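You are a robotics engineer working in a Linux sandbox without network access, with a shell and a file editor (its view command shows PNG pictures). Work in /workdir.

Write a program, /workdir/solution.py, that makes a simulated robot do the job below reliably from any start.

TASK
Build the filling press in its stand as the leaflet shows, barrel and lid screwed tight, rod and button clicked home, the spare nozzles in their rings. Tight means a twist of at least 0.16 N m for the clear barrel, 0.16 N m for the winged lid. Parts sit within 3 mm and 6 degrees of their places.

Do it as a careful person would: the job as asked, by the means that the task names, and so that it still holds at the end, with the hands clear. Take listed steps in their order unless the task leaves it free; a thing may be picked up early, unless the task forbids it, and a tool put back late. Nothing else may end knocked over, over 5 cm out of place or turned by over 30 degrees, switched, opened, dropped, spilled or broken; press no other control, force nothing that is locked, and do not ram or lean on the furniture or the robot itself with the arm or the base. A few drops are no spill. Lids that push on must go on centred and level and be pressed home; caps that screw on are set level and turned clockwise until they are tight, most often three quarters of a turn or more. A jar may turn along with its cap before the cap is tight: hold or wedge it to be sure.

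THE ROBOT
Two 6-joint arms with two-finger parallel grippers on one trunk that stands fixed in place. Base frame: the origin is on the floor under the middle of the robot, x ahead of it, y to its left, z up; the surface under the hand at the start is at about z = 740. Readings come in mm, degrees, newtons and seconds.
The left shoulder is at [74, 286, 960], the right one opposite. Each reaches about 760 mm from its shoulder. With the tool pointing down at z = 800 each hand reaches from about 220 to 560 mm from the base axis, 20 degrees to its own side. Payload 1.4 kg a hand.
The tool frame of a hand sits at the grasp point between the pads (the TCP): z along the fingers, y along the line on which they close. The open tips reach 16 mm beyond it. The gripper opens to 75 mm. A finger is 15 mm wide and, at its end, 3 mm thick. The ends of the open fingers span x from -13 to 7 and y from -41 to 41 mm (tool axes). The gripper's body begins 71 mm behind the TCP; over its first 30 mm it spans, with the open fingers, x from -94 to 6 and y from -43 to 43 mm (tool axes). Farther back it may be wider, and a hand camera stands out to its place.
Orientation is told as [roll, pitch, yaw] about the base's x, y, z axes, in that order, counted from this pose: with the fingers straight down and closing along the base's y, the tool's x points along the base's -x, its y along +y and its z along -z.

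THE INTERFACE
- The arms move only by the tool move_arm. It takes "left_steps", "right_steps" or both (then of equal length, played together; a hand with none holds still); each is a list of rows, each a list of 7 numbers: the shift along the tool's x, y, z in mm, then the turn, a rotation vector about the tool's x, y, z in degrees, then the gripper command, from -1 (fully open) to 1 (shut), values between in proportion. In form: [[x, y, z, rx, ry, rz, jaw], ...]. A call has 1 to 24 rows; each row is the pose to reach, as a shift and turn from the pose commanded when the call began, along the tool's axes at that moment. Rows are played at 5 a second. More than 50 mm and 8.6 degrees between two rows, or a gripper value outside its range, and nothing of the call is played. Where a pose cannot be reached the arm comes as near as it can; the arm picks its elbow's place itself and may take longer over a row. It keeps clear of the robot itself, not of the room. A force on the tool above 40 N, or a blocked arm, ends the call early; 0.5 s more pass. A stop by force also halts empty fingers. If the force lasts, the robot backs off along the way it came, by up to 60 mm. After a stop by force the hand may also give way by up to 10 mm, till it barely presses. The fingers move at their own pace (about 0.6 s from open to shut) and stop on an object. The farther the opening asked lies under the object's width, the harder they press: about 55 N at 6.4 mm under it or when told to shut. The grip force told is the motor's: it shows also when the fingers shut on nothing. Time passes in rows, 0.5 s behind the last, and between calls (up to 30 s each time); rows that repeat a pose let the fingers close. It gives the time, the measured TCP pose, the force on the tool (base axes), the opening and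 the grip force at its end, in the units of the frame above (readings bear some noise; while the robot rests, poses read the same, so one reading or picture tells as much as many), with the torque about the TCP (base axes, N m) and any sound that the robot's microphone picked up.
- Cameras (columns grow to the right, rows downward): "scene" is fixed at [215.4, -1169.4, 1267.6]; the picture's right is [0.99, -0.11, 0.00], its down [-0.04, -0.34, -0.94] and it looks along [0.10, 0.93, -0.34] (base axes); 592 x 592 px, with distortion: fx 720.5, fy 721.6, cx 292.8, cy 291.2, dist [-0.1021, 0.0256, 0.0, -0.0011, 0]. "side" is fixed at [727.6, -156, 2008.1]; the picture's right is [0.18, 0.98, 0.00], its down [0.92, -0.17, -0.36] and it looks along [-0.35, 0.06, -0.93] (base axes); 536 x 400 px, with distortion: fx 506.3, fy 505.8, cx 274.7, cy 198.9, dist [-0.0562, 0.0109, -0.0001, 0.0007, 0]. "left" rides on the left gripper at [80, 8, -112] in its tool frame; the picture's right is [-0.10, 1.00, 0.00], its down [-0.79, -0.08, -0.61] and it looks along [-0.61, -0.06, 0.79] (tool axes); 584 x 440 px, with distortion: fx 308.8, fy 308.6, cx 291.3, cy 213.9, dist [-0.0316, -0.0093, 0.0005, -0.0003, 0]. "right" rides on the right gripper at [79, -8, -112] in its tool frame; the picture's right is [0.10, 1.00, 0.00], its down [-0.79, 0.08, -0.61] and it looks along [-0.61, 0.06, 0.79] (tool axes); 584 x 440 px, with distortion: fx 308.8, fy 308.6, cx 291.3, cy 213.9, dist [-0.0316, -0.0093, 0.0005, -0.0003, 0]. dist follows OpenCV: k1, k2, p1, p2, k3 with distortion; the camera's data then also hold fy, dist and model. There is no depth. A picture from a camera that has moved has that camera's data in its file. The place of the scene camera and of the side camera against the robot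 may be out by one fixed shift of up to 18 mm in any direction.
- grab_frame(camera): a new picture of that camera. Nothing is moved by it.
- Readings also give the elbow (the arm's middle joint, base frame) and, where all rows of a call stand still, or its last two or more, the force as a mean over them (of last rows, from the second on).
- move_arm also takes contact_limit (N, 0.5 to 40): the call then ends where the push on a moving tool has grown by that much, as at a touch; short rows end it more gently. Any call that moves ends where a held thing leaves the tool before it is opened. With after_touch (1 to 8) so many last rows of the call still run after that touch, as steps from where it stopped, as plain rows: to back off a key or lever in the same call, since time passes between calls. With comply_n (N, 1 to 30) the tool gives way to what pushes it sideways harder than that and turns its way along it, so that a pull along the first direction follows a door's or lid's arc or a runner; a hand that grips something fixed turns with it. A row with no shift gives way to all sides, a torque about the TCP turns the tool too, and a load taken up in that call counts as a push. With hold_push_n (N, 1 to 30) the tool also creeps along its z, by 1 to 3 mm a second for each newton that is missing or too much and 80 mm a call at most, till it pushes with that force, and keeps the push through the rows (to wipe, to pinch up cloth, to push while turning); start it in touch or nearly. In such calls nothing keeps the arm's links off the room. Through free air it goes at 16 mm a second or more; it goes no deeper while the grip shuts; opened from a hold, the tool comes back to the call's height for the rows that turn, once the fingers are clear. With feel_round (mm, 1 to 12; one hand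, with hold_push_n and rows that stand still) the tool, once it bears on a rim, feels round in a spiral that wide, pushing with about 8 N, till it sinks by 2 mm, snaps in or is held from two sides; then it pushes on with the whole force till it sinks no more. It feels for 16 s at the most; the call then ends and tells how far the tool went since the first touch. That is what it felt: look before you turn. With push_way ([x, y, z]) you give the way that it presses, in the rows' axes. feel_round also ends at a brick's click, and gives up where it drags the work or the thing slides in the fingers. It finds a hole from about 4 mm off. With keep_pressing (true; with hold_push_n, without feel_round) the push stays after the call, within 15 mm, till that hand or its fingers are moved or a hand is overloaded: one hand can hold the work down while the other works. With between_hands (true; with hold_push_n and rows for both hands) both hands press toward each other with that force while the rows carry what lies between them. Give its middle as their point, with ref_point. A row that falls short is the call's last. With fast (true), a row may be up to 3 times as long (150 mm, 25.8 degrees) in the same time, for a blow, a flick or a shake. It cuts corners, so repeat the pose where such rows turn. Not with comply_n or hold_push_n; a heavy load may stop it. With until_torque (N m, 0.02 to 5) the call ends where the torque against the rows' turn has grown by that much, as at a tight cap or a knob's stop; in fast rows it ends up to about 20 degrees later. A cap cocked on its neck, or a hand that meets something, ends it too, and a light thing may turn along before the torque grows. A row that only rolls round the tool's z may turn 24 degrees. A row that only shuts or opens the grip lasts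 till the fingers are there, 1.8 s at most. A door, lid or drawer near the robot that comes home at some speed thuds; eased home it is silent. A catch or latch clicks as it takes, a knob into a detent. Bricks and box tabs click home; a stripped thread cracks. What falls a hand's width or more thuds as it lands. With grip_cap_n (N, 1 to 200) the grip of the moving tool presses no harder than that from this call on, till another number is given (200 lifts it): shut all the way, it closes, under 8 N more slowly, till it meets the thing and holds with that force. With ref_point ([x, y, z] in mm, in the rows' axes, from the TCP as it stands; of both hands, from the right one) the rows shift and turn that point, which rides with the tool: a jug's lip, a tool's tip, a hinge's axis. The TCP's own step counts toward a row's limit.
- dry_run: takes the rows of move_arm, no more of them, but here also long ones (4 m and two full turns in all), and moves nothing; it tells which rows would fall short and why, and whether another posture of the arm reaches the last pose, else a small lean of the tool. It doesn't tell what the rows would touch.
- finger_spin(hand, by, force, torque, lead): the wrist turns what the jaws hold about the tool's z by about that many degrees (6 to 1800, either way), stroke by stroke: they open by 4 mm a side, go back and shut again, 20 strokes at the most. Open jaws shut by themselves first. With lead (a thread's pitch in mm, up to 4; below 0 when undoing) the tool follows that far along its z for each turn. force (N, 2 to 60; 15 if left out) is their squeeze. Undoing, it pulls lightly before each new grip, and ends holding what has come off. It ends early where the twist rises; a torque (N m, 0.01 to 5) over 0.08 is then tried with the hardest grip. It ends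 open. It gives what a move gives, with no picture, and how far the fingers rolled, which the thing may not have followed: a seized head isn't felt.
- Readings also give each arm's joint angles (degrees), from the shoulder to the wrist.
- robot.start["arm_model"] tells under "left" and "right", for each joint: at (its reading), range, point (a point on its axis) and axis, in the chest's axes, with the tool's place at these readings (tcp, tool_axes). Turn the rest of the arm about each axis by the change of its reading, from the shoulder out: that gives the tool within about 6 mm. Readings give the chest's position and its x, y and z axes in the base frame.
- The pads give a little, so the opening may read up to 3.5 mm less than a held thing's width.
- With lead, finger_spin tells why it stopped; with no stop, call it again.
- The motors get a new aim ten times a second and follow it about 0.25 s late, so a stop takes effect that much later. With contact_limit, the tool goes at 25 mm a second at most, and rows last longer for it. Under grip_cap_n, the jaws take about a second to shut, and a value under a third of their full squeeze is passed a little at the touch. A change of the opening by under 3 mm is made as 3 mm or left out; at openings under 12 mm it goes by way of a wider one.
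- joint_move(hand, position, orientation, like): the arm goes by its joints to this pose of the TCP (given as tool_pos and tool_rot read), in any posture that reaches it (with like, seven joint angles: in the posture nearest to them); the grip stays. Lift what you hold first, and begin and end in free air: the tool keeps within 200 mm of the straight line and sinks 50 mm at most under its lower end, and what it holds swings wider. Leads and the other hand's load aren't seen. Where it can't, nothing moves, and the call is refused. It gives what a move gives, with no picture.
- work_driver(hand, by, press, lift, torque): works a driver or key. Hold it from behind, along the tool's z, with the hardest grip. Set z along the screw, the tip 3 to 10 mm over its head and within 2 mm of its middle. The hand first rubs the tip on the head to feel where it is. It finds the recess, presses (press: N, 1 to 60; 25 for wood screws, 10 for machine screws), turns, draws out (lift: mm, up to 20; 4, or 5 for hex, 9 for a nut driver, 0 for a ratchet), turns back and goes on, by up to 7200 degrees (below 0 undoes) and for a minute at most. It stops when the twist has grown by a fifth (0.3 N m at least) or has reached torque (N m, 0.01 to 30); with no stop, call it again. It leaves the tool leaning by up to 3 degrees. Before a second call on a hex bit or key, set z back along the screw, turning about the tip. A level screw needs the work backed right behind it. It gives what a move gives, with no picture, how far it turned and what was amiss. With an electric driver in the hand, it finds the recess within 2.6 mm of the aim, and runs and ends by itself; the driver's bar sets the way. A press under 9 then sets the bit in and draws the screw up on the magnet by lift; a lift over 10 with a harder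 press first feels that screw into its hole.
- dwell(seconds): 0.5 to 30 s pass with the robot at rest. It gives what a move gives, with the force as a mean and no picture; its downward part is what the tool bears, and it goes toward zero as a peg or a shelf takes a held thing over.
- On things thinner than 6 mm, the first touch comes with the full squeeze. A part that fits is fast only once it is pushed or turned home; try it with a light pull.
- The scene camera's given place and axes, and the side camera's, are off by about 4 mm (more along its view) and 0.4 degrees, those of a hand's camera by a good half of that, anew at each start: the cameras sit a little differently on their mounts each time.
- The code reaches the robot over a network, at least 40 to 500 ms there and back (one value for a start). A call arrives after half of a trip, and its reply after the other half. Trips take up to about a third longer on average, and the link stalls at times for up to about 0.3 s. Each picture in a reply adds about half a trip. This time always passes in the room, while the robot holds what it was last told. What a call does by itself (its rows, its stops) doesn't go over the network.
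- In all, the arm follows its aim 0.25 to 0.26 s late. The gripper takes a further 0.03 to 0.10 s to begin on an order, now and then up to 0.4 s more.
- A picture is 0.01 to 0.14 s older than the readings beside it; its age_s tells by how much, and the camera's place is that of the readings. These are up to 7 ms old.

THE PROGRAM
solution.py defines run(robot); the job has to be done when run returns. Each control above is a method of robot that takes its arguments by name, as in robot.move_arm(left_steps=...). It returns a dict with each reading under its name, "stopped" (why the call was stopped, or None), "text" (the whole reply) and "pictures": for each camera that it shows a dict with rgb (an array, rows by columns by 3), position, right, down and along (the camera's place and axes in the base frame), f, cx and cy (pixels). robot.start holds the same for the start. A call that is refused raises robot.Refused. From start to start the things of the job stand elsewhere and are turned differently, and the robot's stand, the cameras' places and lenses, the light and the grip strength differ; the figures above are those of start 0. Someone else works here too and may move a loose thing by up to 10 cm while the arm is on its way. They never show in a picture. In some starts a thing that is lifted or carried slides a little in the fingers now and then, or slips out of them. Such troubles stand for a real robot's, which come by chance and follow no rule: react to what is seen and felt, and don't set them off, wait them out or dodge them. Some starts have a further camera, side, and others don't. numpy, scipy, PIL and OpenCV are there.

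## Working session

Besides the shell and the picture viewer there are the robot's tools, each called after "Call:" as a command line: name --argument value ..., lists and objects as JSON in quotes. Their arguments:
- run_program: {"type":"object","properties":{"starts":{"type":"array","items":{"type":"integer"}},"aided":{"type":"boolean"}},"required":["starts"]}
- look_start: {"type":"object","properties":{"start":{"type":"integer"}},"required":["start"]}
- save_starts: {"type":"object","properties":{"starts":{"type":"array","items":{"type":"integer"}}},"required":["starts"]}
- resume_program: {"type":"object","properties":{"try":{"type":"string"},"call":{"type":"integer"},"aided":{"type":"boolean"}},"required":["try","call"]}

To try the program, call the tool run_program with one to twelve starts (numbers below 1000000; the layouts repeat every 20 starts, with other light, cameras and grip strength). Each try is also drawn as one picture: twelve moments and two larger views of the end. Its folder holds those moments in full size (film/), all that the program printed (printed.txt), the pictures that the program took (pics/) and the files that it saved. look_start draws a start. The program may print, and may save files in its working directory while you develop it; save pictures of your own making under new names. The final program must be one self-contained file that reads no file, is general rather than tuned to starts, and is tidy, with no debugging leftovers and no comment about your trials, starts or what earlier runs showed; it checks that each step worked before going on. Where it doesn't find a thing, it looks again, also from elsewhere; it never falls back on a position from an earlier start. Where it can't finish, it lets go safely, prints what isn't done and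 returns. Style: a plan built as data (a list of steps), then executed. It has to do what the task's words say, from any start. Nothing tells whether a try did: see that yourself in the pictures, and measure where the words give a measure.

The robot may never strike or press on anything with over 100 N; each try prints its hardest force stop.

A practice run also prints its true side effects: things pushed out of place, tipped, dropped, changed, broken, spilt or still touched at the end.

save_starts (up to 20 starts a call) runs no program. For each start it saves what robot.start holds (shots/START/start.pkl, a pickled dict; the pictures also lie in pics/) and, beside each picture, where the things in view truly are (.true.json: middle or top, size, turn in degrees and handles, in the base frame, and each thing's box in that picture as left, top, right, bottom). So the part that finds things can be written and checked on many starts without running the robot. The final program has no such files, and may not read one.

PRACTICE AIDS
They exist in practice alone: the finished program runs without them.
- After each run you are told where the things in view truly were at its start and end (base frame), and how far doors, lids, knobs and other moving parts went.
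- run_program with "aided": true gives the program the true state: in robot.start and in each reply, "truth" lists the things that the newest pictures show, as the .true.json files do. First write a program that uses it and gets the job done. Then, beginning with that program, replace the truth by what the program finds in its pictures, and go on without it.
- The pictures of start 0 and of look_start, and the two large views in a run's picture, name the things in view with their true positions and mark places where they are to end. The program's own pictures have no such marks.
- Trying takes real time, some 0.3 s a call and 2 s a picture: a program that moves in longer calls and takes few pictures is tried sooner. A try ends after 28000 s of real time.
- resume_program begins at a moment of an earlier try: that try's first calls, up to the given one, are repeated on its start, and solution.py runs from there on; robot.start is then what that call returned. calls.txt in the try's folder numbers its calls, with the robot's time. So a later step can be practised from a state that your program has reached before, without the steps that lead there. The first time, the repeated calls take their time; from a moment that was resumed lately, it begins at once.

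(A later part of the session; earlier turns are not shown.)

```bash
cd /workdir && ls && wc -l src/*.py && cat src/i_scene.py
```

```text
bak
dev.py
dry.npy
ed.py
kin.py
lay.py
lg.sh
lib0.py
lib1.py
lib2.py
log.txt
meas.py
mk.sh
montage.py
o1.txt
o2.txt
pics
runs
sfm.py
shots
showv.py
solution.py
src
start0
surv.py
t1.py
t10.py
t11.py
t12.py
t13.py
t14.py
t15.py
t16.py
t17.py
t18.py
t19.py
t2.py
t20.py
t21.py
t22.py
t23.py
t24.py
t25.py
t26.py
t27.py
t28.py
t29.py
t3.py
t30.py
t31.py
t32.py
t33.py
t34.py
t35.py
t36.py
t37.py
t38.py
t4.py
t5.py
t6.py
t7.py
t8.py
t9.py
v
x_aided.py
x_e1.py
x_fric.py
x_job.py
x_resume.py
x_run.py
x_survey.py
   193 src/a_geometry.py
   175 src/b_shapes.py
   169 src/c_views.py
   103 src/d_parts.py
   196 src/e_calibration.py
   144 src/f_arm.py
   361 src/g_space.py
   106 src/h_find.py
   224 src/i_scene.py
   552 src/j_job.py
  2223 total
# ---------------------------------------------------------------- looking at the table

# Poses of the left hand for looking over the table (x, y, z, heading, tilt, roll); the right hand's are their mirror images.
SURVEY = [(310, 240, 990, 0, 0, 0), (400, 240, 980, -10, 12, 0), (470, 210, 960, -10, 30, 20), (400, 290, 950, -45, 30, 0),
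          (280, 320, 980, -85, 0, 0), (280, 120, 980, -100, 10, 0), (320, 50, 970, 0, 8, 0), (420, 40, 960, -10, 20, -30),
          (470, 20, 960, -5, 40, 25), (370, 60, 1000, 25, 28, 0), (280, 140, 970, 60, 5, 0), (360, 200, 1080, -15, 45, -35)]
SURVEY_MIDDLE = 35.0


class Scene:
    """The arms, and what their cameras have shown of the things on the table."""

    def __init__(self, robot):
        self.things, self.calibration = kit(), Calibration(robot.start)
        self.arms = {side: Arm(robot, side, self.calibration) for side in SIDES}
        self.space = Space(self.things, self.arms)
        self.stand, self.overview = self.things["stand"], []
        self.seated, self.brought = {}, {}  # in the stand's frame: the parts that are in their holes, and that were let go there

    def park(self, arm):
        if not arm.parked:
            arm.play(route(arm, PARKED[arm.side], self.space.obstacles(arm)), pace=45)

    def make_way(self, arm):
        for other in self.arms.values():
            if other is not arm:
                self.park(other)

    def travel(self, arm, tool):
        self.make_way(arm)
        arm.play(route(arm, arm.reading_for(tool), self.space.obstacles(arm)))

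    def look_from(self, places):
        """A picture from each pair of side and tool pose that is in reach and clear of the things."""
        views = []
        for side, tool in places:
            arm = self.arms[side]
            tools = stack([tool.shifted(Z * up) for up in (0, 30, 60)])
            fine = clearance(tools, hand_balls(OPEN, arm.load), self.space.obstacles(arm)) > 30
            fine &= joint_margins(arm.reading_for(tool)).min() > 1
            if fine.any():
                arm.opening = arm.opening if arm.load else OPEN
                self.travel(arm, tool.shifted(Z * 30 * fine.argmax()))
                views.append(arm.look())
        return views

    def survey(self):
        """Photographs the table, works out where the arms truly are and finds all the things."""
        for arm in self.arms.values():
            arm.aim = PARKED[arm.side]
            arm.take_aim()
        views = self.overview = self.look_from([
            (side, Pose([x, SURVEY_MIDDLE + s * y, z], tool_axes(s * heading, tilt) @ turn_z(s * roll)))
            for side, s in SIDES.items() for x, y, z, heading, tilt, roll in SURVEY])
        log("survey", len(views), survey=views)
        points = self.calibration.adjust_to_pictures(views)
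        points = views[0].camera.inverse(points)
        marks, things = {}, list(self.things.values())
        for group, lifts in ((things[:4], range(-6, 3)), (things[4:], (-1, 0, 1))):
            marks.update(self.find_landmarks(group, views, lifts))
            self.calibration.adjust_to_landmarks()
            self.calibration.update(views)
            for thing, mark in marks.items():
                thing.pose = mark.pose
            self.space.leaflets = leaning_sheets(views[0].camera(points))
        for thing in things:
            if not thing.pose:
                self.locate(thing, np.array([400, SURVEY_MIDDLE, TABLE]))
        self.space.note_table()

    def find_landmarks(self, things, views, lifts):
        edge_map, marks = EdgeMap(views), {}
        for thing in things:
            seen = self.find(thing, views, edge_map, lifts, 0.65)
            if seen and thing.shape is not ROD:
                marks[thing] = self.calibration.add_landmark(thing.shape, thing.pose, seen, best_views(seen.pos, views))
        return marks

    def blockers(self, thing, pose):
        """The things that may hide parts of this one; what has been fitted is looked at through the barrel."""
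        own = (thing, *self.seated) if thing is self.stand else (thing,)
        others = [t for t in self.things.values() if t.pose and t not in own and not (t.shape.clear and thing in self.brought)]
        return [(t.shape, t.pose) for t in others if length(t.pose.pos - pose.pos) < 260]

    def outer_shape(self, thing, without=None):
        """The stand is seen together with the parts that are in it."""
        if thing is not self.stand:
            return thing.shape
        return Group([(STAND, Pose())] + [(t.shape, seat) for t, seat in self.seated.items() if t.pose and t is not without])

    def trial_poses(self, thing, edge_map, lifts):
        """Free places on the table where the thing seems to be."""
        count = 4 if thing.shape.radius > 80 else 25
        trials = [pose for lean in thing.leans for pose in edge_map.candidates(thing.shape, rest_poses(thing, lean), count, lifts)]
        others = [t for t in self.things.values() if t.pose and t is not thing and t not in self.seated]
        taken = self.space.leaflets + [hull for t in others for hull in self.space.room(t)]
        return [pose for pose in trials if all(hull.distance(pose(thing.shape.centre) * [1, 1, 0] + Z * TABLE) > 3 for hull in taken)]

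    def perches(self, thing):
        """Poses off the table in which the thing may be: the rod in the block, and any part about its seat."""
        feet, block = [], self.things["block"].pose
        if thing.shape is ROD and block:
            feet += [block * Pose(ROD_HOLE * [end, 1, 1]) for end in (1, -1)]
        if thing in self.brought:
            feet += [self.stand.pose * self.brought[thing].shifted(Z * up) for up in (0, 6, 12)]
        leans = [np.eye(3)] + [rotation(turn_z(a)[:, 0] * 6) for a in range(0, 360, 45)]
        return [foot * Pose(Z * 14, lean) * Pose(-Z * 14) for foot in feet for lean in leans]

    def agreement(self, thing, pose, views, lean_leeway):
        """How well the views show the thing at about this pose, and the pose that fits them best."""
        shape, near, blockers = self.outer_shape(thing), best_views(pose(thing.shape.centre), views, 8), self.blockers(thing, pose)
        if len(near) < 2 or not has_colour(thing, pose, near, blockers):
            return 0.0, pose
        fit = fit_shape(shape, pose, near, (4, 4, 3, lean_leeway, lean_leeway, 4), blockers=blockers)
        if fit.match < 0.4:
            return fit.match, fit.pose
        singles = [fit_shape(shape, fit.pose, [view], (1, 1, 1, 0.2, 0.2, 1), blockers=blockers, reach=3) for view in near]
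        return sum(f.match * f.count for f in singles) / max(sum(f.count for f in singles), 1), fit.pose

    def find(self, thing, views, edge_map, lifts, least):
        """Notes where the thing rests, if the views show it well enough, and gives the pose that it seems to have in them."""
        best, seen, all_ = least, None, []
        for on_table, poses in ((True, self.trial_poses(thing, edge_map, lifts)), (False, self.perches(thing))):
            for pose in poses:
                match, pose = self.agreement(thing, pose, views, 0.3 if on_table else 3)
                if on_table:
                    match -= 0.04 * (abs(angle_between(pose.axis, Z) - thing.leans[0]) > 5) + 0.15 * (thing.shape is ROD)
                if self.space.known_table:
                    match -= max(self.space.known_table.distance(pose(thing.shape.centre) * [1, 1, 0] + Z * 600), 0) / 1500
                match += 0.08 * thing.shape.clear
                all_.append(match)
                if match > best:
                    best, seen, found = match, pose, settled(thing, pose) if on_table else pose
        if seen:
            thing.note_found(found)
        log("  find", thing.name, np.sort(all_)[::-1][:3], seen and (thing.pose(thing.shape.centre), round(angle_between(seen.axis, Z))), SPY.tr(thing.name))
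        return seen

    def locate(self, thing, point):
        """Looks for a thing that is not where it was: first round that point, then over the whole table."""
        for chosen, least in ((best_views(point * [1, 1, 0] + Z * TABLE, self.overview, 6), 0.68), (self.overview, 0.62)):
            views = self.look_from([(v.side, self.calibration.tool(v.side, v.q)) for v in self.overview if v in chosen])
            log("  locate", thing.name, len(views), survey=views)
            if self.find(thing, views, EdgeMap(views), (-1, 0, 1), least):
                self.space.note_table()
                return
        raise Trouble(f"the {thing.name} is nowhere to be seen")

    # ------------------------------------------------------------ measuring from close by

    def measure(self, thing, view, leeway=3.0, turns=(0,), without=None):
        """The pose of a thing at rest as this view shows it, or None if it isn't about where it was."""
        shape, middle = self.outer_shape(thing, without), thing.pose(thing.shape.centre)
        blockers = self.blockers(thing, thing.pose) + ([(without.shape, without.pose)] if without else [])
        poses = [thing.pose.turned_about(middle, turn_z(turn)) for turn in turns]
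        fit = search_shape(shape, poses, view, (leeway, leeway, 2 if thing is self.stand else 0.4 * leeway, 0.2, 0.2, 3), blockers=blockers)
        log("  measure", thing.name, round(fit.match, 2), fit.count, thing.pose.step_to(fit.pose), view=view, items=[(shape, fit.pose)])
        if fit.match < 0.55 or fit.count < 40:
            return None
        thing.pose = thing.pose.moved(thing.pose.step_to(fit.pose) * [1, 1, 0, 0, 0, 1])
        return fit.pose

    def shows_stand(self, view):
        return len(shown_edges(STAND, self.stand.pose, view)) > 250

    def glance_at_stand(self, view):
        """A view of the stand from the nearest pose that shows it well; the hand then goes back to where it was."""
        arm, trial = self.arms[view.side], copy.copy(view)
        aim, tool, obstacles = arm.aim, arm.tool, self.space.obstacles(arm)
        ahead = np.cross(tool.rot[:, 1], Z)
        for dip, back in sorted(itertools.product((0, 10, 20, 30), (0, 40, 80, 120, 160)), key=lambda pair: pair[0] + pair[1] / 4):
            pose = tool.moved(np.r_[Z * 15 - ahead * back, tool.rot[:, 1] * dip])
            trial.move_to(pose * self.calibration.mount(arm.side))
            if (joint_margins(arm.reading_for(pose)).min() > 2 and len(shown_edges(STAND, self.stand.pose, trial)) > 400
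                    and clearance(stack([pose]), hand_balls(arm.width, arm.load), obstacles)[0] > 12):
                self.travel(arm, pose)
                view = arm.look()
                arm.play(route(arm, aim, obstacles))
                log("  glance", dip, back)
                break
        return view

    def measure_stand(self, view, without=None):
        """The stand's pose as this view shows it. Where that shows too little, a second view tells how far off it is."""
        whole = view if self.shows_stand(view) else self.glance_at_stand(view)
        pose = self.measure(self.stand, whole, 2.5, without=without) or self.measure(self.stand, whole, 5, range(-14, 15, 2), without)
        if not pose:
            self.locate(self.stand, self.stand.pose.pos)
        for thing, seat in self.seated.items():
            thing.pose = thing.pose and self.stand.pose * seat
        if not pose:
            raise Trouble("the stand was not seen where it had been")
        if whole is view:
            return pose
        shape = self.outer_shape(self.stand, without)
        sight = turn_onto(Z, pose([POCKET_X, 0, 120]) - view.camera.pos)
        fit = search_shape(shape, [pose], view, (1.2, 1.2, 0.1, 0.01, 0.01, 0.01), sight, self.blockers(self.stand, pose))
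        log("  refined", round(fit.match, 2), fit.count, pose.step_to(fit.pose)[:3], view=view, items=[(shape, fit.pose)])
        return fit.pose if fit.match > 0.65 and fit.count > 80 else pose

    def measure_load(self, arm, view):
        """Finds the part between the fingers, where it may have slid or turned."""
        load, tool = arm.load, arm.tool
        if not arm.holding:
            raise Trouble(f"the {load.thing.name} is not in the fingers as it should be")
        if load.hold.loose:
            return
        shape, gripped, leeway = load.thing.shape, tool * load.gripped, (1.5, 1, 1.5, 0.5, 2, 1)
        fit = first = search_shape(shape, [gripped], view, leeway, tool.rot)
        slid = search_shape(shape, [gripped.shifted(gripped.axis * far) for far in range(-15, 16, 3)], view, (0.6, *leeway[1:]), tool.rot)
        log("   slid?", round(slid.match, 2), round(first.match, 2), gripped.step_to(slid.pose)) if length(slid.pose.pos - first.pose.pos) > 2 else None
        if slid.match > fit.match + 0.05:
            fit = slid
        if fit.match < 0.68:
            turned = [gripped.turned_about(tool(GRIP_POINT), rotation(tool.rot[:, 1] * turn)) for turn in range(-30, 31, 3)]
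            wider = search_shape(shape, turned, view, (5, 1, 5, 1, 3, 1.5), tool.rot)
            log("   wider", round(wider.match, 2), round(fit.match, 2), load.pose.step_to(tool.inverse * wider.pose))
            fit = wider if wider.match > max(fit.match + 0.12, 0.6) else fit
        log("  in hand", round(fit.match, 2), fit.count, load.gripped.step_to(tool.inverse * fit.pose), view=view, items=[(shape, fit.pose)])
        if fit.match > 0.4:
            load.pose = tool.inverse * fit.pose
            load.gripped = load.gripped if fit is first else load.pose
```

```bash
cd /workdir && cat src/j_job.py
```

```text
# ---------------------------------------------------------------- the job

@dataclass
class Seat:
    """A part's place in the stand's frame, and heights counted from that place."""
    x: float
    z: float
    above: float         # where the part is brought to first
    rims: tuple          # where it may catch on its way down
    rests: float         # where it comes to rest, or is let go if it drops
    drops: bool = False  # whether it falls the rest of the way
    cap: bool = False    # whether it goes over what is there, not into it
    turn: float = 0.0    # how far it is turned from its place as it is put on
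    trial: bool = False  # whether it only goes on to try the thread; it first feels how high the rim is


THREAD, MM_PER_DEGREE = 6.0, 3 / 360
SEATS = {"green nozzle": Seat(RING_XS["green nozzle"], 20, above=38, rims=(), rests=1, drops=True),
         "pink nozzle": Seat(RING_XS["pink nozzle"], 20, above=38, rims=(), rests=1, drops=True),
         "ring": Seat(POCKET_X, 44, above=32, rims=(6,), rests=0),
         "yellow nozzle": Seat(POCKET_X, 23, above=50, rims=(), rests=17, drops=True),
         "barrel": Seat(POCKET_X, 47, above=38, rims=(12,), rests=THREAD),
         "piston": Seat(POCKET_X, 61, above=106, rims=(86,), rests=77, drops=True),
         "rod": Seat(POCKET_X, 72.7, above=86, rims=(11,), rests=1.5),
         "lid": Seat(POCKET_X, 136, above=56, rims=(33, 23, 11), rests=THREAD, cap=True, turn=3),
         "button": Seat(POCKET_X, 171, above=30, rims=(9.5,), rests=1.5, cap=True)}
LID_TRIAL = replace(SEATS["lid"], above=42, rims=(11,), trial=True)

PLAN = [("set_in", "green nozzle"),
        ("set_in", "pink nozzle"),
        ("set_in", "ring"),
        ("set_in", "yellow nozzle"),
        ("screw_tight", "barrel"),
        ("try_thread", "lid"),
        ("set_in", "piston"),
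        ("click_home", "rod"),
        ("screw_tight", "lid"),
        ("click_home", "button")]
TURNING_OVER = [("turn_over", "barrel"), ("screw_tight", "barrel"), ("try_thread", "lid")]

ATTEMPTS = 6
LIGHT_PUSH, FIRM_PUSH, HARD_PUSH = 3.0, 5.0, 10.0
SEARCHES = ((3, 0.7, 0), (5, 1.2, 1.5), (3, 1.5, 4))  # lean, sideways force and radius of each round of feeling for a hole
CLICK_PUSHES = (6, 10, 14, 17, 20, 24)
RISING_TWIST, TIGHT_TWIST = 0.3, 0.5  # as the joints show them, with 0.1 to 0.25 of friction
STALL = 0.35                          # how much twist beyond tight, summed over readings in a row, makes sure of it
LAST_TURN = 70.0                      # how far before the thread's end the firm grip takes over
THREAD_TURN, THREAD_DOUBT = 735.0, 40.0  # how far a tight part is turned back till it comes free
TRIAL_TURN = 30                       # a thread that has taken lets go only after it has been turned in and out again


class Job(Scene):
    """Takes the parts and fits them."""

    def __init__(self, robot):
        super().__init__(robot)
        self.to_do = list(PLAN)

    @property
    def holder(self):
        return next((arm for arm in self.arms.values() if arm.load), None)

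    # ------------------------------------------------------------ taking and putting down

    def allowed(self, grasp):
        if clearance(stack([grasp.tool]), hand_balls(grasp.opening), TRUNK, floor=0)[0] > 50:
            return True
        self.make_way(grasp.arm)
        return grasp.arm.may_descend(grasp.tool, grasp.rise, grasp.opening)

    def choose_carry(self, thing, goal):
        """A grasp, if there is any, and the site to carry the part to."""
        for _ in range(4):
            grasp, destination = self.space.next_carry(thing, goal)
            if not grasp:
                break
            if self.allowed(grasp):
                return grasp, destination
            self.space.failures.append(grasp)
        return next(filter(self.allowed, self.space.loose_grasps(thing)[:100]), None), None

    def reach_over(self, grasp):
        """Brings the open hand above the grasp and takes a picture. The grasp counts as failed till the fingers hold the part."""
        self.space.failures.append(grasp)
        grasp.arm.opening = grasp.opening
        self.travel(grasp.arm, grasp.tool.shifted(Z * grasp.rise))
        return grasp.arm.look()

    def close_on(self, thing, pose, grasp):
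        arm, tool = grasp.arm, pose * grasp.pose
        arm.settle_at(tool.shifted(Z * 20), 3)
        arm.settle_at(tool, 1.3)
        if length(arm.tool.pos - tool.pos) > 5:
            log("  off", tool.step_to(arm.tool), arm.exerted(arm.tool.pos)[:3], arm.aim - arm.q)
            raise Trouble(f"the fingers did not get round the {thing.name}")
        before = tool.step_to(arm.tool)[:3]
        arm.grip(thing.force)
        log("  grip", before, tool.step_to(arm.tool)[:3], arm.width)
        held = arm.tool.inverse * pose
        held = held.shifted(-Y * held(Z * grasp.pose(GRIP_POINT)[2])[1])
        arm.load, thing.pose = Load(thing, grasp.hold, held, held), None
        if not arm.holding:
            raise Trouble(f"the fingers missed the {thing.name}")
        self.space.failures.pop()

    def take(self, thing, goal):
        """Picks the part up and gives the site to carry it to: the goal, a place for a new grasp, or None for any free spot."""
        for _ in range(8):
            grasp, destination = self.choose_carry(thing, goal)
            if not grasp:
                self.drag(thing)
                continue
            log("take", thing.name, grasp.arm.side, "tilt", round(bearing([abs(grasp.pose.axis[2]), grasp.pose.rot[2, 0] * -1])), grasp.hold.fingertips, grasp.hold.from_below, thing.pose.pos,
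                "to goal" if destination is goal else destination and ("relay", destination.pose.pos, upright(destination.pose)))
            thing.pose = grasp.site.pose
            pose = self.measure_loose(thing, self.reach_over(grasp))
            if pose and length(pose.pos - grasp.site.pose.pos) < 7:
                self.close_on(thing, pose, grasp)
                grasp.arm.move_to(grasp.arm.tool.shifted((pose.axis if upright(pose) else Z) * grasp.site.rise))
                self.measure_load(grasp.arm, grasp.arm.look())
                return destination
            self.space.failures.pop()
        raise Trouble(f"the {thing.name} is never where it was seen")

    def measure_loose(self, thing, view):
        """The pose of a loose part as the view shows it; if it doesn't, the part is looked for and None is given."""
        pose = self.measure(thing, view, 3, (-6, 0, 6)) or self.measure(thing, view, 6, range(-18, 19, 6))
        if not pose:
            self.locate(thing, thing.pose.pos)
        return pose

    def drag(self, thing):
        """Draws a part that the fingers cannot get round to a better place, with the shut fingertips resting on it."""
        choice = self.space.best_drag(thing)
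        if not choice:
            raise Trouble(f"the {thing.name} lies where no hand can get at it")
        (arm, tool, shift), planned = choice, thing.pose
        log("drag", thing.name, arm.side, tool.pos, round(angle_between(tool.axis, -Z)), shift)
        arm.opening = 0.0
        self.travel(arm, tool.shifted(Z * 35))
        pose = self.measure_loose(thing, arm.look())
        if pose:
            tool = tool.shifted(pose.pos - planned.pos)
            arm.settle_at(tool.shifted(Z * 8), 2)
            arm.move_to(tool.shifted(-Z * 8), pace=3)
            start = arm.loaded_tool()
            arm.play([arm.pressing_aim(start.shifted(shift * k), start(FINGERTIP) + shift * k, -Z * FIRM_PUSH) for k in np.linspace(0, 1, 20)])
            log("  dragged", tool.step_to(start)[:3], start.step_to(arm.loaded_tool())[:3], SPY.tr(thing.name))
            arm.move_to(arm.tool.shifted(Z * 35))
            thing.pose = thing.pose.shifted(shift)
            self.locate(thing, thing.pose.pos)

    def let_go(self, arm, site):
        load = arm.load
        load.thing.pose, arm.load = arm.tool * load.pose, None
        arm.open_to(site.opening(load.hold))
        arm.move_to(arm.tool.shifted(Z * max(site.rise, load.hold.rise)))

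    def put_down(self, arm, site=None):
        """Sets the load on the table, at the site if the hand can get there."""
        thing = arm.load.thing
        if not site or np.isinf(self.space.placing(arm, site)[1]):
            sites = [] if arm.load.hold.loose else self.space.waysides(thing)
            site = min(sites, key=lambda s: self.space.placing(arm, s)[1], default=None)
            if not site or np.isinf(self.space.placing(arm, site)[1]):
                return self.let_down(arm)
        self.travel(arm, self.space.placing(arm, site)[0].shifted(Z * 30))
        self.measure_load(arm, arm.look())
        tool = nearest_placing(arm, site)
        arm.move_to(tool.shifted(Z * 6))
        arm.move_to(tool.shifted(-Z * 2), pace=4)
        log("  put down", tool.step_to(arm.tool))
        self.let_go(arm, site)
        thing.pose = settled(thing, thing.pose)

    def let_down(self, arm):
        """Lets the load go just over the table, and looks how it has come to rest."""
        thing, tool = arm.load.thing, self.space.letting_down(arm)
        if not tool:
            raise Trouble(f"there is no place to put the {thing.name} down")
        log("  let down", tool.pos, round(angle_between(tool.axis, -Z)), "lean", round(angle_between((tool * arm.load.pose).axis, Z)))
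        self.travel(arm, tool.shifted(Z * 30))
        arm.settle_at(tool, 2)
        self.let_go(arm, Site(tool))
        self.locate(thing, thing.pose.pos)

    def fetch(self, thing, goal):
        """Ends with the part in a hand, in a grasp that suits the goal."""
        for _ in range(6):
            destination = goal if self.holder else self.take(thing, goal)
            if destination is goal and self.suits(self.holder, goal):
                return self.holder
            self.put_down(self.holder, destination if destination is not goal else None)
        raise Trouble(f"no grasp on the {thing.name} suits its seat")

    def suits(self, arm, goal):
        load = arm.load
        fingertips = load.pose.inverse([(-5, 0, 15), (7, 0, 15)])[:, 2].min()
        too_low = load.thing.stands_well and fingertips < load.hold.fingertips - 3
        return not too_low and not load.hold.loose and np.isfinite(self.space.placing(arm, goal)[1])

    # ------------------------------------------------------------ bringing a part into its hole

    def site(self, thing, seat, height, rise):
        touching = [self.stand] + [other for other, place in self.seated.items() if place.pos[0] == seat.x]
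        return Site(self.stand.pose * Pose([seat.x, 0, seat.z + height]), rise, tuple(touching), play=20 if seat.rests == THREAD else 12,
                    lean_effort=3 if thing.shape is BARREL else 1.5, turn_step=60 if thing.shape is RING else 15)

    def entry(self, thing, seat):
        """The site at which the hand is lowest while it brings the part."""
        site = self.site(thing, seat, seat.rests, seat.above - seat.rests)
        if seat is SEATS["lid"]:  # the thread is two turns long, so the wings end as they begin: best along the stand
            return replace(site, askew_effort=7)
        return replace(site, swing=TRIAL_TURN * seat.trial)

    def note_seated(self, thing, height):
        """Notes that the part is in its hole, so far above its seat."""
        seat, pose = SEATS[thing.name], thing.pose or self.holder.tool * self.holder.load.pose
        self.seated[thing] = self.brought[thing] = Pose([seat.x, 0, seat.z + height], turn_z(pose.yaw - self.stand.pose.yaw))
        thing.pose = thing.pose and self.stand.pose * self.seated[thing]

    def height(self, thing):
        return self.seated[thing].pos[2] - SEATS[thing.name].z

    def insert(self, thing, seat):
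        """Brings the part into its hole, where the hand still holds it, and gives the height that it gets down to."""
        for ahead in (0, 2.5, -2.5, 0, 5, -5):
            site = self.entry(thing, seat)
            arm = self.fetch(thing, site)
            tool = self.space.placing(arm, site)[0].shifted(Z * site.rise)
            if length(tool.step_to(arm.tool)) > 8:
                self.travel(arm, tool)
            view = arm.look()
            self.measure_load(arm, view)
            place = self.measure_stand(view) * Pose([seat.x, 0, seat.z])
            if not self.suits(arm, self.entry(thing, seat)):
                continue
            tool = nearest_placing(arm, replace(site, pose=place * Pose(rot=turn_z(seat.turn))))
            height = self.lower(arm, seat, place, tool.shifted(np.cross(tool.rot[:, 1], Z) * ahead))
            if height is not None:
                return height
            arm.play([arm.q])
            arm.move_to(tool.shifted(Z * seat.above))
        raise Trouble(f"the {thing.name} does not go into its hole")

    def lower(self, arm, seat, place, tool):
        """Lowers the load past each rim; tool is the pose that has it seated. Gives the height it gets to, or None if it sticks."""
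        def height():
            return (place.inverse * arm.loaded_tool() * arm.load.pose).pos[2]

        def touch(pose, rim):
            arm.settle_at(pose.shifted(Z * (rim + 5)))
            report(arm, place, "over")
            arm.move_to(pose.shifted(Z * (rim - 5)), pace=3)
            report(arm, place, "touch")

        arm.settle_at(tool.shifted(Z * (seat.above - 6)), 1.5)
        if seat.trial:
            beside = tool.shifted(np.cross(tool.rot[:, 1], Z) * 10)
            touch(beside, seat.rims[0])
            tool, place = (pose.shifted(Z * (height() - seat.rims[0])) for pose in (tool, place))
            arm.move_to(beside.shifted(Z * (seat.rims[0] + 12)))

        def gets_below(level):
            """Feels for the hole for as long as the load stands above this height."""
            for search in SEARCHES:
                if height() > level:
                    self.feel(arm, tool.shifted(Z * (height() - 2)), place(Z * (height() - 2)), seat.cap, *search)
                    report(arm, place, "rocked")
            return height() < level

        for rim, below in zip(seat.rims, (*seat.rims[1:], seat.rests)):
            level = rim - min(3.5, (rim - below) / 2)
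            if height() > level:
                touch(tool, rim)
            if height() > rim + 6 or not gets_below(level):
                return None
        if seat.rims:
            tool = tool.shifted((arm.loaded_tool().pos - tool.pos) * [1, 1, 0])
        if seat.drops:
            arm.settle_at(tool.shifted(Z * min(seat.rests + 12, height())))
            arm.move_to(tool.shifted(Z * seat.rests), pace=4)
        else:
            self.push(arm, LIGHT_PUSH)
            if height() > seat.rests + 4.5 and gets_below(seat.rests + 4.5):
                self.push(arm, LIGHT_PUSH)
        report(arm, place, "down")
        if seat.trial and height() > seat.rests / 2:
            self.feel(arm, arm.loaded_tool(), place(Z * height()), seat.cap, 2, 0, 0)
            self.push(arm, FIRM_PUSH)
            report(arm, place, "shaken down")
        return height() if height() < seat.rests + 4.5 else None

    def feel(self, arm, tool, point, cap, lean, drag, radius):
        """Rocks the load round under a light push, drawing it the way that hooks its lowest edge behind the rim."""
        angles = np.arange(0, 541, 30)
        aims = []
        for angle, share in zip(angles, np.minimum(1, np.minimum(angles, angles[-1] - angles) / 90)):
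            way = turn_z(angle + (90 if cap else -90))[:, 0] * share
            rocked = tool.turned_about(point, rotation(turn_z(angle)[:, 0] * lean * share)).shifted(way * radius)
            aims.append(arm.pressing_aim(rocked, point, way * drag - Z * LIGHT_PUSH * min(1, (angle + 30) / 90)))
        arm.play(aims)

    def push(self, arm, *forces):
        """Presses the load straight down where it is, with one force after the other."""
        part = arm.loaded_tool() * arm.load.pose
        tool = arm.loaded_tool().turned_about(part.pos, turn_onto(part.axis, Z))
        arm.play([arm.pressing_aim(tool, part.pos, -Z * force) for force in np.repeat(forces, 2)])

    # ------------------------------------------------------------ parts that are in their holes

    def take_seated(self, thing, turn, firm=True):
        """Grips a part that is in its hole, so that as much as can be of this clockwise turn is in reach."""
        for _ in range(3):
            site = replace(self.site(thing, SEATS[thing.name], 0, 40), pose=thing.pose)
            grasp = self.space.best_stroke(thing, site, turn, firm)
            if not grasp:
                break
            log("  stroke", grasp.arm.side, round(angle_between(grasp.pose.axis, -Z)), grasp.hold.fingertips)
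            view = self.reach_over(grasp)
            if thing.shape is LID and self.measure(thing, view, 2.5, range(-45, 46, 5)):
                self.note_seated(thing, self.height(thing) + wrap(thing.pose.yaw - site.pose.yaw) * MM_PER_DEGREE)
            stand = self.measure_stand(view)
            if abs(wrap(thing.pose.yaw - site.pose.yaw)) < 8:
                self.close_on(thing, stand * self.seated[thing], grasp)
                return grasp.arm
            self.space.failures.pop()
        raise Trouble(f"no hand can get at the {thing.name}")

    def release(self, thing):
        arm, seat = self.holder, SEATS[thing.name]
        if not seat.drops:
            arm.play([arm.q])
        self.let_go(arm, self.site(thing, seat, 0, 29 if thing.shape is PISTON else 40))
        self.note_seated(thing, self.height(thing))
        return arm

    def thread_poses(self, arm, start, angles):
        axis = (start * arm.load.pose).pos
        return [start.turned_about(axis, turn_z(-angle)).shifted(-Z * angle * MM_PER_DEGREE) for angle in angles]

    def room_to_turn(self, arm, way):
        """How far the arm can turn its seated load: clockwise if way is 1, anticlockwise if it is -1."""
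        thing, tools = arm.load.thing, self.thread_poses(arm, arm.loaded_tool(), way * np.arange(5, 211, 5))
        efforts = self.space.efforts(arm, thing, arm.load.hold, stack(tools), self.site(thing, SEATS[thing.name], 0, 40), spare=False)
        return 5.0 * np.cumprod(np.isfinite(efforts)).sum()

    def turn(self, arm, start, first, last, push):
        """Turns the load from one clockwise angle to another, counted from the start, and gives the twist that it then exerts."""
        thing, axis = arm.load.thing, (start * arm.load.pose).pos
        angles = np.linspace(first, last, 4 + int(abs(last - first) / 6))[1:]
        arm.play([arm.pressing_aim(tool, axis, -Z * push) for tool in self.thread_poses(arm, start, angles)])
        if thing in self.seated:
            self.seated[thing] = self.seated[thing].moved([0, 0, (first - last) * MM_PER_DEGREE, 0, 0, first - last])
        return -arm.exerted(axis, -Z * push)[5]

    def turns_left(self, thing):
        return self.height(thing) / MM_PER_DEGREE

    def tighten(self, arm, warily):
        """Turns the seated load clockwise as far as the arm can, and tells whether it stalled."""
        thing, start, room = arm.load.thing, arm.loaded_tool(), self.room_to_turn(arm, 1)
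        angle = twist = excess = 0.0
        all_ = []
        while excess < STALL and angle < room:
            running = 0 if warily else self.turns_left(thing) - LAST_TURN
            if running < 1 and arm.load.hold.effort > 1 and angle > 0:
                break
            step = 1.5 if excess else 3 if twist > RISING_TWIST and running < 1 else np.clip(running, 6, 45)
            last = min(angle + step, room)
            twist = self.turn(arm, start, angle, last, FIRM_PUSH if running < 1 else LIGHT_PUSH)
            angle, excess = last, max(excess + twist - TIGHT_TWIST, 0)
            all_.append(twist)
        log("  turned", round(angle), "left", round(self.turns_left(thing)), np.array(all_))
        return excess >= STALL

    def lift_off(self, arm, angles):
        """Turns the load through the angles, which free it from its thread, and lifts it; the rest must stay behind."""
        self.seated.pop(arm.load.thing, None)
        for _ in range(3):
            start = arm.loaded_tool()
            for first, last in zip((0, *angles), angles):
                log("  free", last, round(self.turn(arm, start, first, last, LIGHT_PUSH / 2), 2))
            free = arm.loaded_tool()
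            arm.move_to(free.shifted(Z * 35), pace=6)
            if not self.shown_risen(arm.look(), 35):
                return
            arm.settle_at(free.shifted(Z * 10))
            arm.move_to(free, pace=3)
            self.feel(arm, free, (free * arm.load.pose).pos, False, *SEARCHES[0])
            angles = (TRIAL_TURN, -TRIAL_TURN / 2)
        raise Trouble(f"the {arm.load.thing.name} does not come off")

    def shown_risen(self, view, rise):
        """Whether the view shows the parts of the press that much above their seats rather than in them."""
        press = Group([(thing.shape, seat) for thing, seat in self.seated.items() if seat.pos[0] == POCKET_X])
        stand = search_shape(STAND, [self.stand.pose], view, (2.5, 2.5, 2, 0.2, 0.2, 3), blockers=self.blockers(self.stand, self.stand.pose)).pose
        stayed, risen = (search_shape(press, [stand.shifted(Z * up)], view, (1, 1, 1, 1, 1, 0.5), blockers=[(STAND, stand)]) for up in (0, rise))
        log("  risen?", round(stayed.match, 2), stayed.count, round(risen.match, 2), risen.count, view=view, items=[(press, stayed.pose)])
        return risen.match > max(0.5, stayed.match + 0.1)

    def shown_seated(self, thing, view):
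        expected = self.measure_stand(view, without=thing) * self.seated[thing]
        fit = search_shape(thing.shape, [expected], view, (1, 1, 1, 1, 1, 10), blockers=self.blockers(thing, expected))
        log("  check", thing.name, round(fit.match, 2), fit.count, expected.step_to(fit.pose), view=view, items=[(thing.shape, fit.pose)])
        return fit.match > 0.55 and fit.count > 25 and length(fit.pose.pos - expected.pos) < 4 and angle_between(fit.pose.axis, Z) < 6

    def check(self, thing, arm):
        """Makes sure that the part is in its hole, if need be from other sides."""
        if self.shown_seated(thing, arm.look()):
            return
        for view in best_views(thing.pose.pos, self.overview, 3):
            if any(self.shown_seated(thing, v) for v in self.look_from([(view.side, self.calibration.tool(view.side, view.q))])):
                return
        del self.seated[thing]
        self.locate(thing, thing.pose.pos)
        raise Trouble(f"the {thing.name} was not in its seat")

    # ------------------------------------------------------------ the steps of the plan

    def bring(self, thing):
        if thing not in self.seated:
            seat = SEATS[thing.name]
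            self.insert(thing, seat)
            self.note_seated(thing, 0.0 if seat.drops else seat.rests)

    def set_in(self, thing):
        self.bring(thing)
        self.check(thing, self.release(thing) if self.holder else min(self.arms.values(), key=lambda arm: arm.parked))

    def try_thread(self, lid):
        """The barrel's ends look alike, but the lid's thread takes on only one: on the other the lid sinks right down."""
        barrel = self.things["barrel"]
        if not barrel.top_known:
            takes = self.insert(lid, LID_TRIAL) > THREAD / 2
            log("  thread takes", takes, SPY.tr("barrel"))
            self.lift_off(self.holder, (TRIAL_TURN, -TRIAL_TURN / 2))
            barrel.top_known = True
            if not takes:
                self.to_do[1:1] = TURNING_OVER
        if self.holder:
            self.put_down(self.holder)

    def turn_over(self, thing):
        """Unscrews the part, stands it on the table and from now on takes its other end for the top."""
        thing.top_known = False
        while thing in self.seated:
            to_go = THREAD_TURN - self.turns_left(thing)
            arm = self.take_seated(thing, -to_go - THREAD_DOUBT)
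            room = self.room_to_turn(arm, -1)
            if to_go + THREAD_DOUBT <= room or to_go <= THREAD_DOUBT + 1:
                self.lift_off(arm, (-min(to_go + THREAD_DOUBT, room),))
            else:
                start, angle = arm.loaded_tool(), min(room, to_go - THREAD_DOUBT)
                loosen = min(angle, 20) * (to_go > THREAD_TURN - 20)
                log("  loosen", self.turn(arm, start, 0, -loosen, HARD_PUSH) if loosen else "")
                log("  undo", angle, "of", to_go, self.turn(arm, start, -loosen, -angle, LIGHT_PUSH))
                self.release(thing)
        if self.holder:
            self.put_down(self.holder)
            thing.pose, thing.top_known = end_for_end(thing.shape, thing.pose), True

    def screw_tight(self, thing):
        """A stall before the thread's end may be the arm's own; it counts only if it comes again in a new grasp."""
        self.bring(thing)
        doubtful = False
        for _ in range(30):
            to_go = self.turns_left(thing)
            if to_go < -360:
                break
            arm = self.holder or self.take_seated(thing, max(to_go, 0) + 45, doubtful or to_go < LAST_TURN + 10)
            stalled = self.tighten(arm, doubtful)
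            self.release(thing)
            left = self.turns_left(thing)
            if stalled and (left < 3 or doubtful and to_go - left < 46):
                self.note_seated(thing, 0.0)
                return self.check(thing, arm)
            doubtful = stalled
        raise Trouble(f"the {thing.name} does not get tight")

    def click_home(self, thing):
        self.bring(thing)
        arm = self.holder or self.take_seated(thing, 15)
        for force in CLICK_PUSHES:
            if not arm.clicked:
                self.push(arm, force, force, LIGHT_PUSH)  # a call that ended on the full push would count as blocked
                report(arm, self.stand.pose * self.seated[thing], f"{force} N")
        if not arm.clicked:
            raise Trouble(f"the {thing.name} does not click")
        self.note_seated(thing, 0.0)
        self.check(thing, self.release(thing))

    def recover(self):
        """Gets the hands into free air, and finds a part again that got away."""
        lost = None
        for arm in self.arms.values():
            if arm.parked and not arm.load:
                continue
            arm.play([arm.q] * 2)
            if arm.load and arm.load.thing in self.seated:
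                self.release(arm.load.thing)
            elif arm.load and not arm.holding:
                lost, arm.load.thing.pose, arm.load = arm.load.thing, arm.tool * arm.load.pose, None
            if not arm.load:
                arm.open_to(arm.width + 12)
            tools = [arm.tool.shifted(Z * up) for up in (50, 30, 15, 0)]
            arm.move_to(next((t for t in tools if joint_margins(arm.reading_for(t)).min() > 1), arm.tool))
            arm.take_aim()
        if lost:
            self.locate(lost, lost.pose.pos)

    def carry_out(self, action, name):
        for arm in self.arms.values():
            arm.heard = ""
        for attempt in range(ATTEMPTS):
            try:
                if attempt:
                    self.recover()
                return getattr(self, action)(self.things[name])
            except Trouble as trouble:
                print(f"{name}: {trouble}")
                log("TROUBLE", trouble)
        raise Trouble(f"the {name} could not be fitted")

    def work(self):
        while self.to_do:
            log("=====", *self.to_do[0])
            self.carry_out(*self.to_do[0])
            log("truth", SPY.tr(self.to_do[0][1]))
            self.to_do.pop(0)

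    def stand_clear(self):
        if self.holder and self.holder.load.thing in self.seated:
            self.release(self.holder.load.thing)
        elif self.holder:
            self.put_down(self.holder)
        for arm in self.arms.values():
            self.park(arm)


def run(robot):
    job = Job(robot)
    try:
        job.survey()
        job.work()
        print("The filling press is built.")
    except (Trouble, robot.Refused) as trouble:
        print(f"Stopped: {trouble}. Not done: {', '.join(' '.join(step).replace('_', ' ') for step in job.to_do)}.")
    try:
        job.stand_clear()
    except (Trouble, robot.Refused) as trouble:
        print(f"The hands could not be drawn back: {trouble}.")
```

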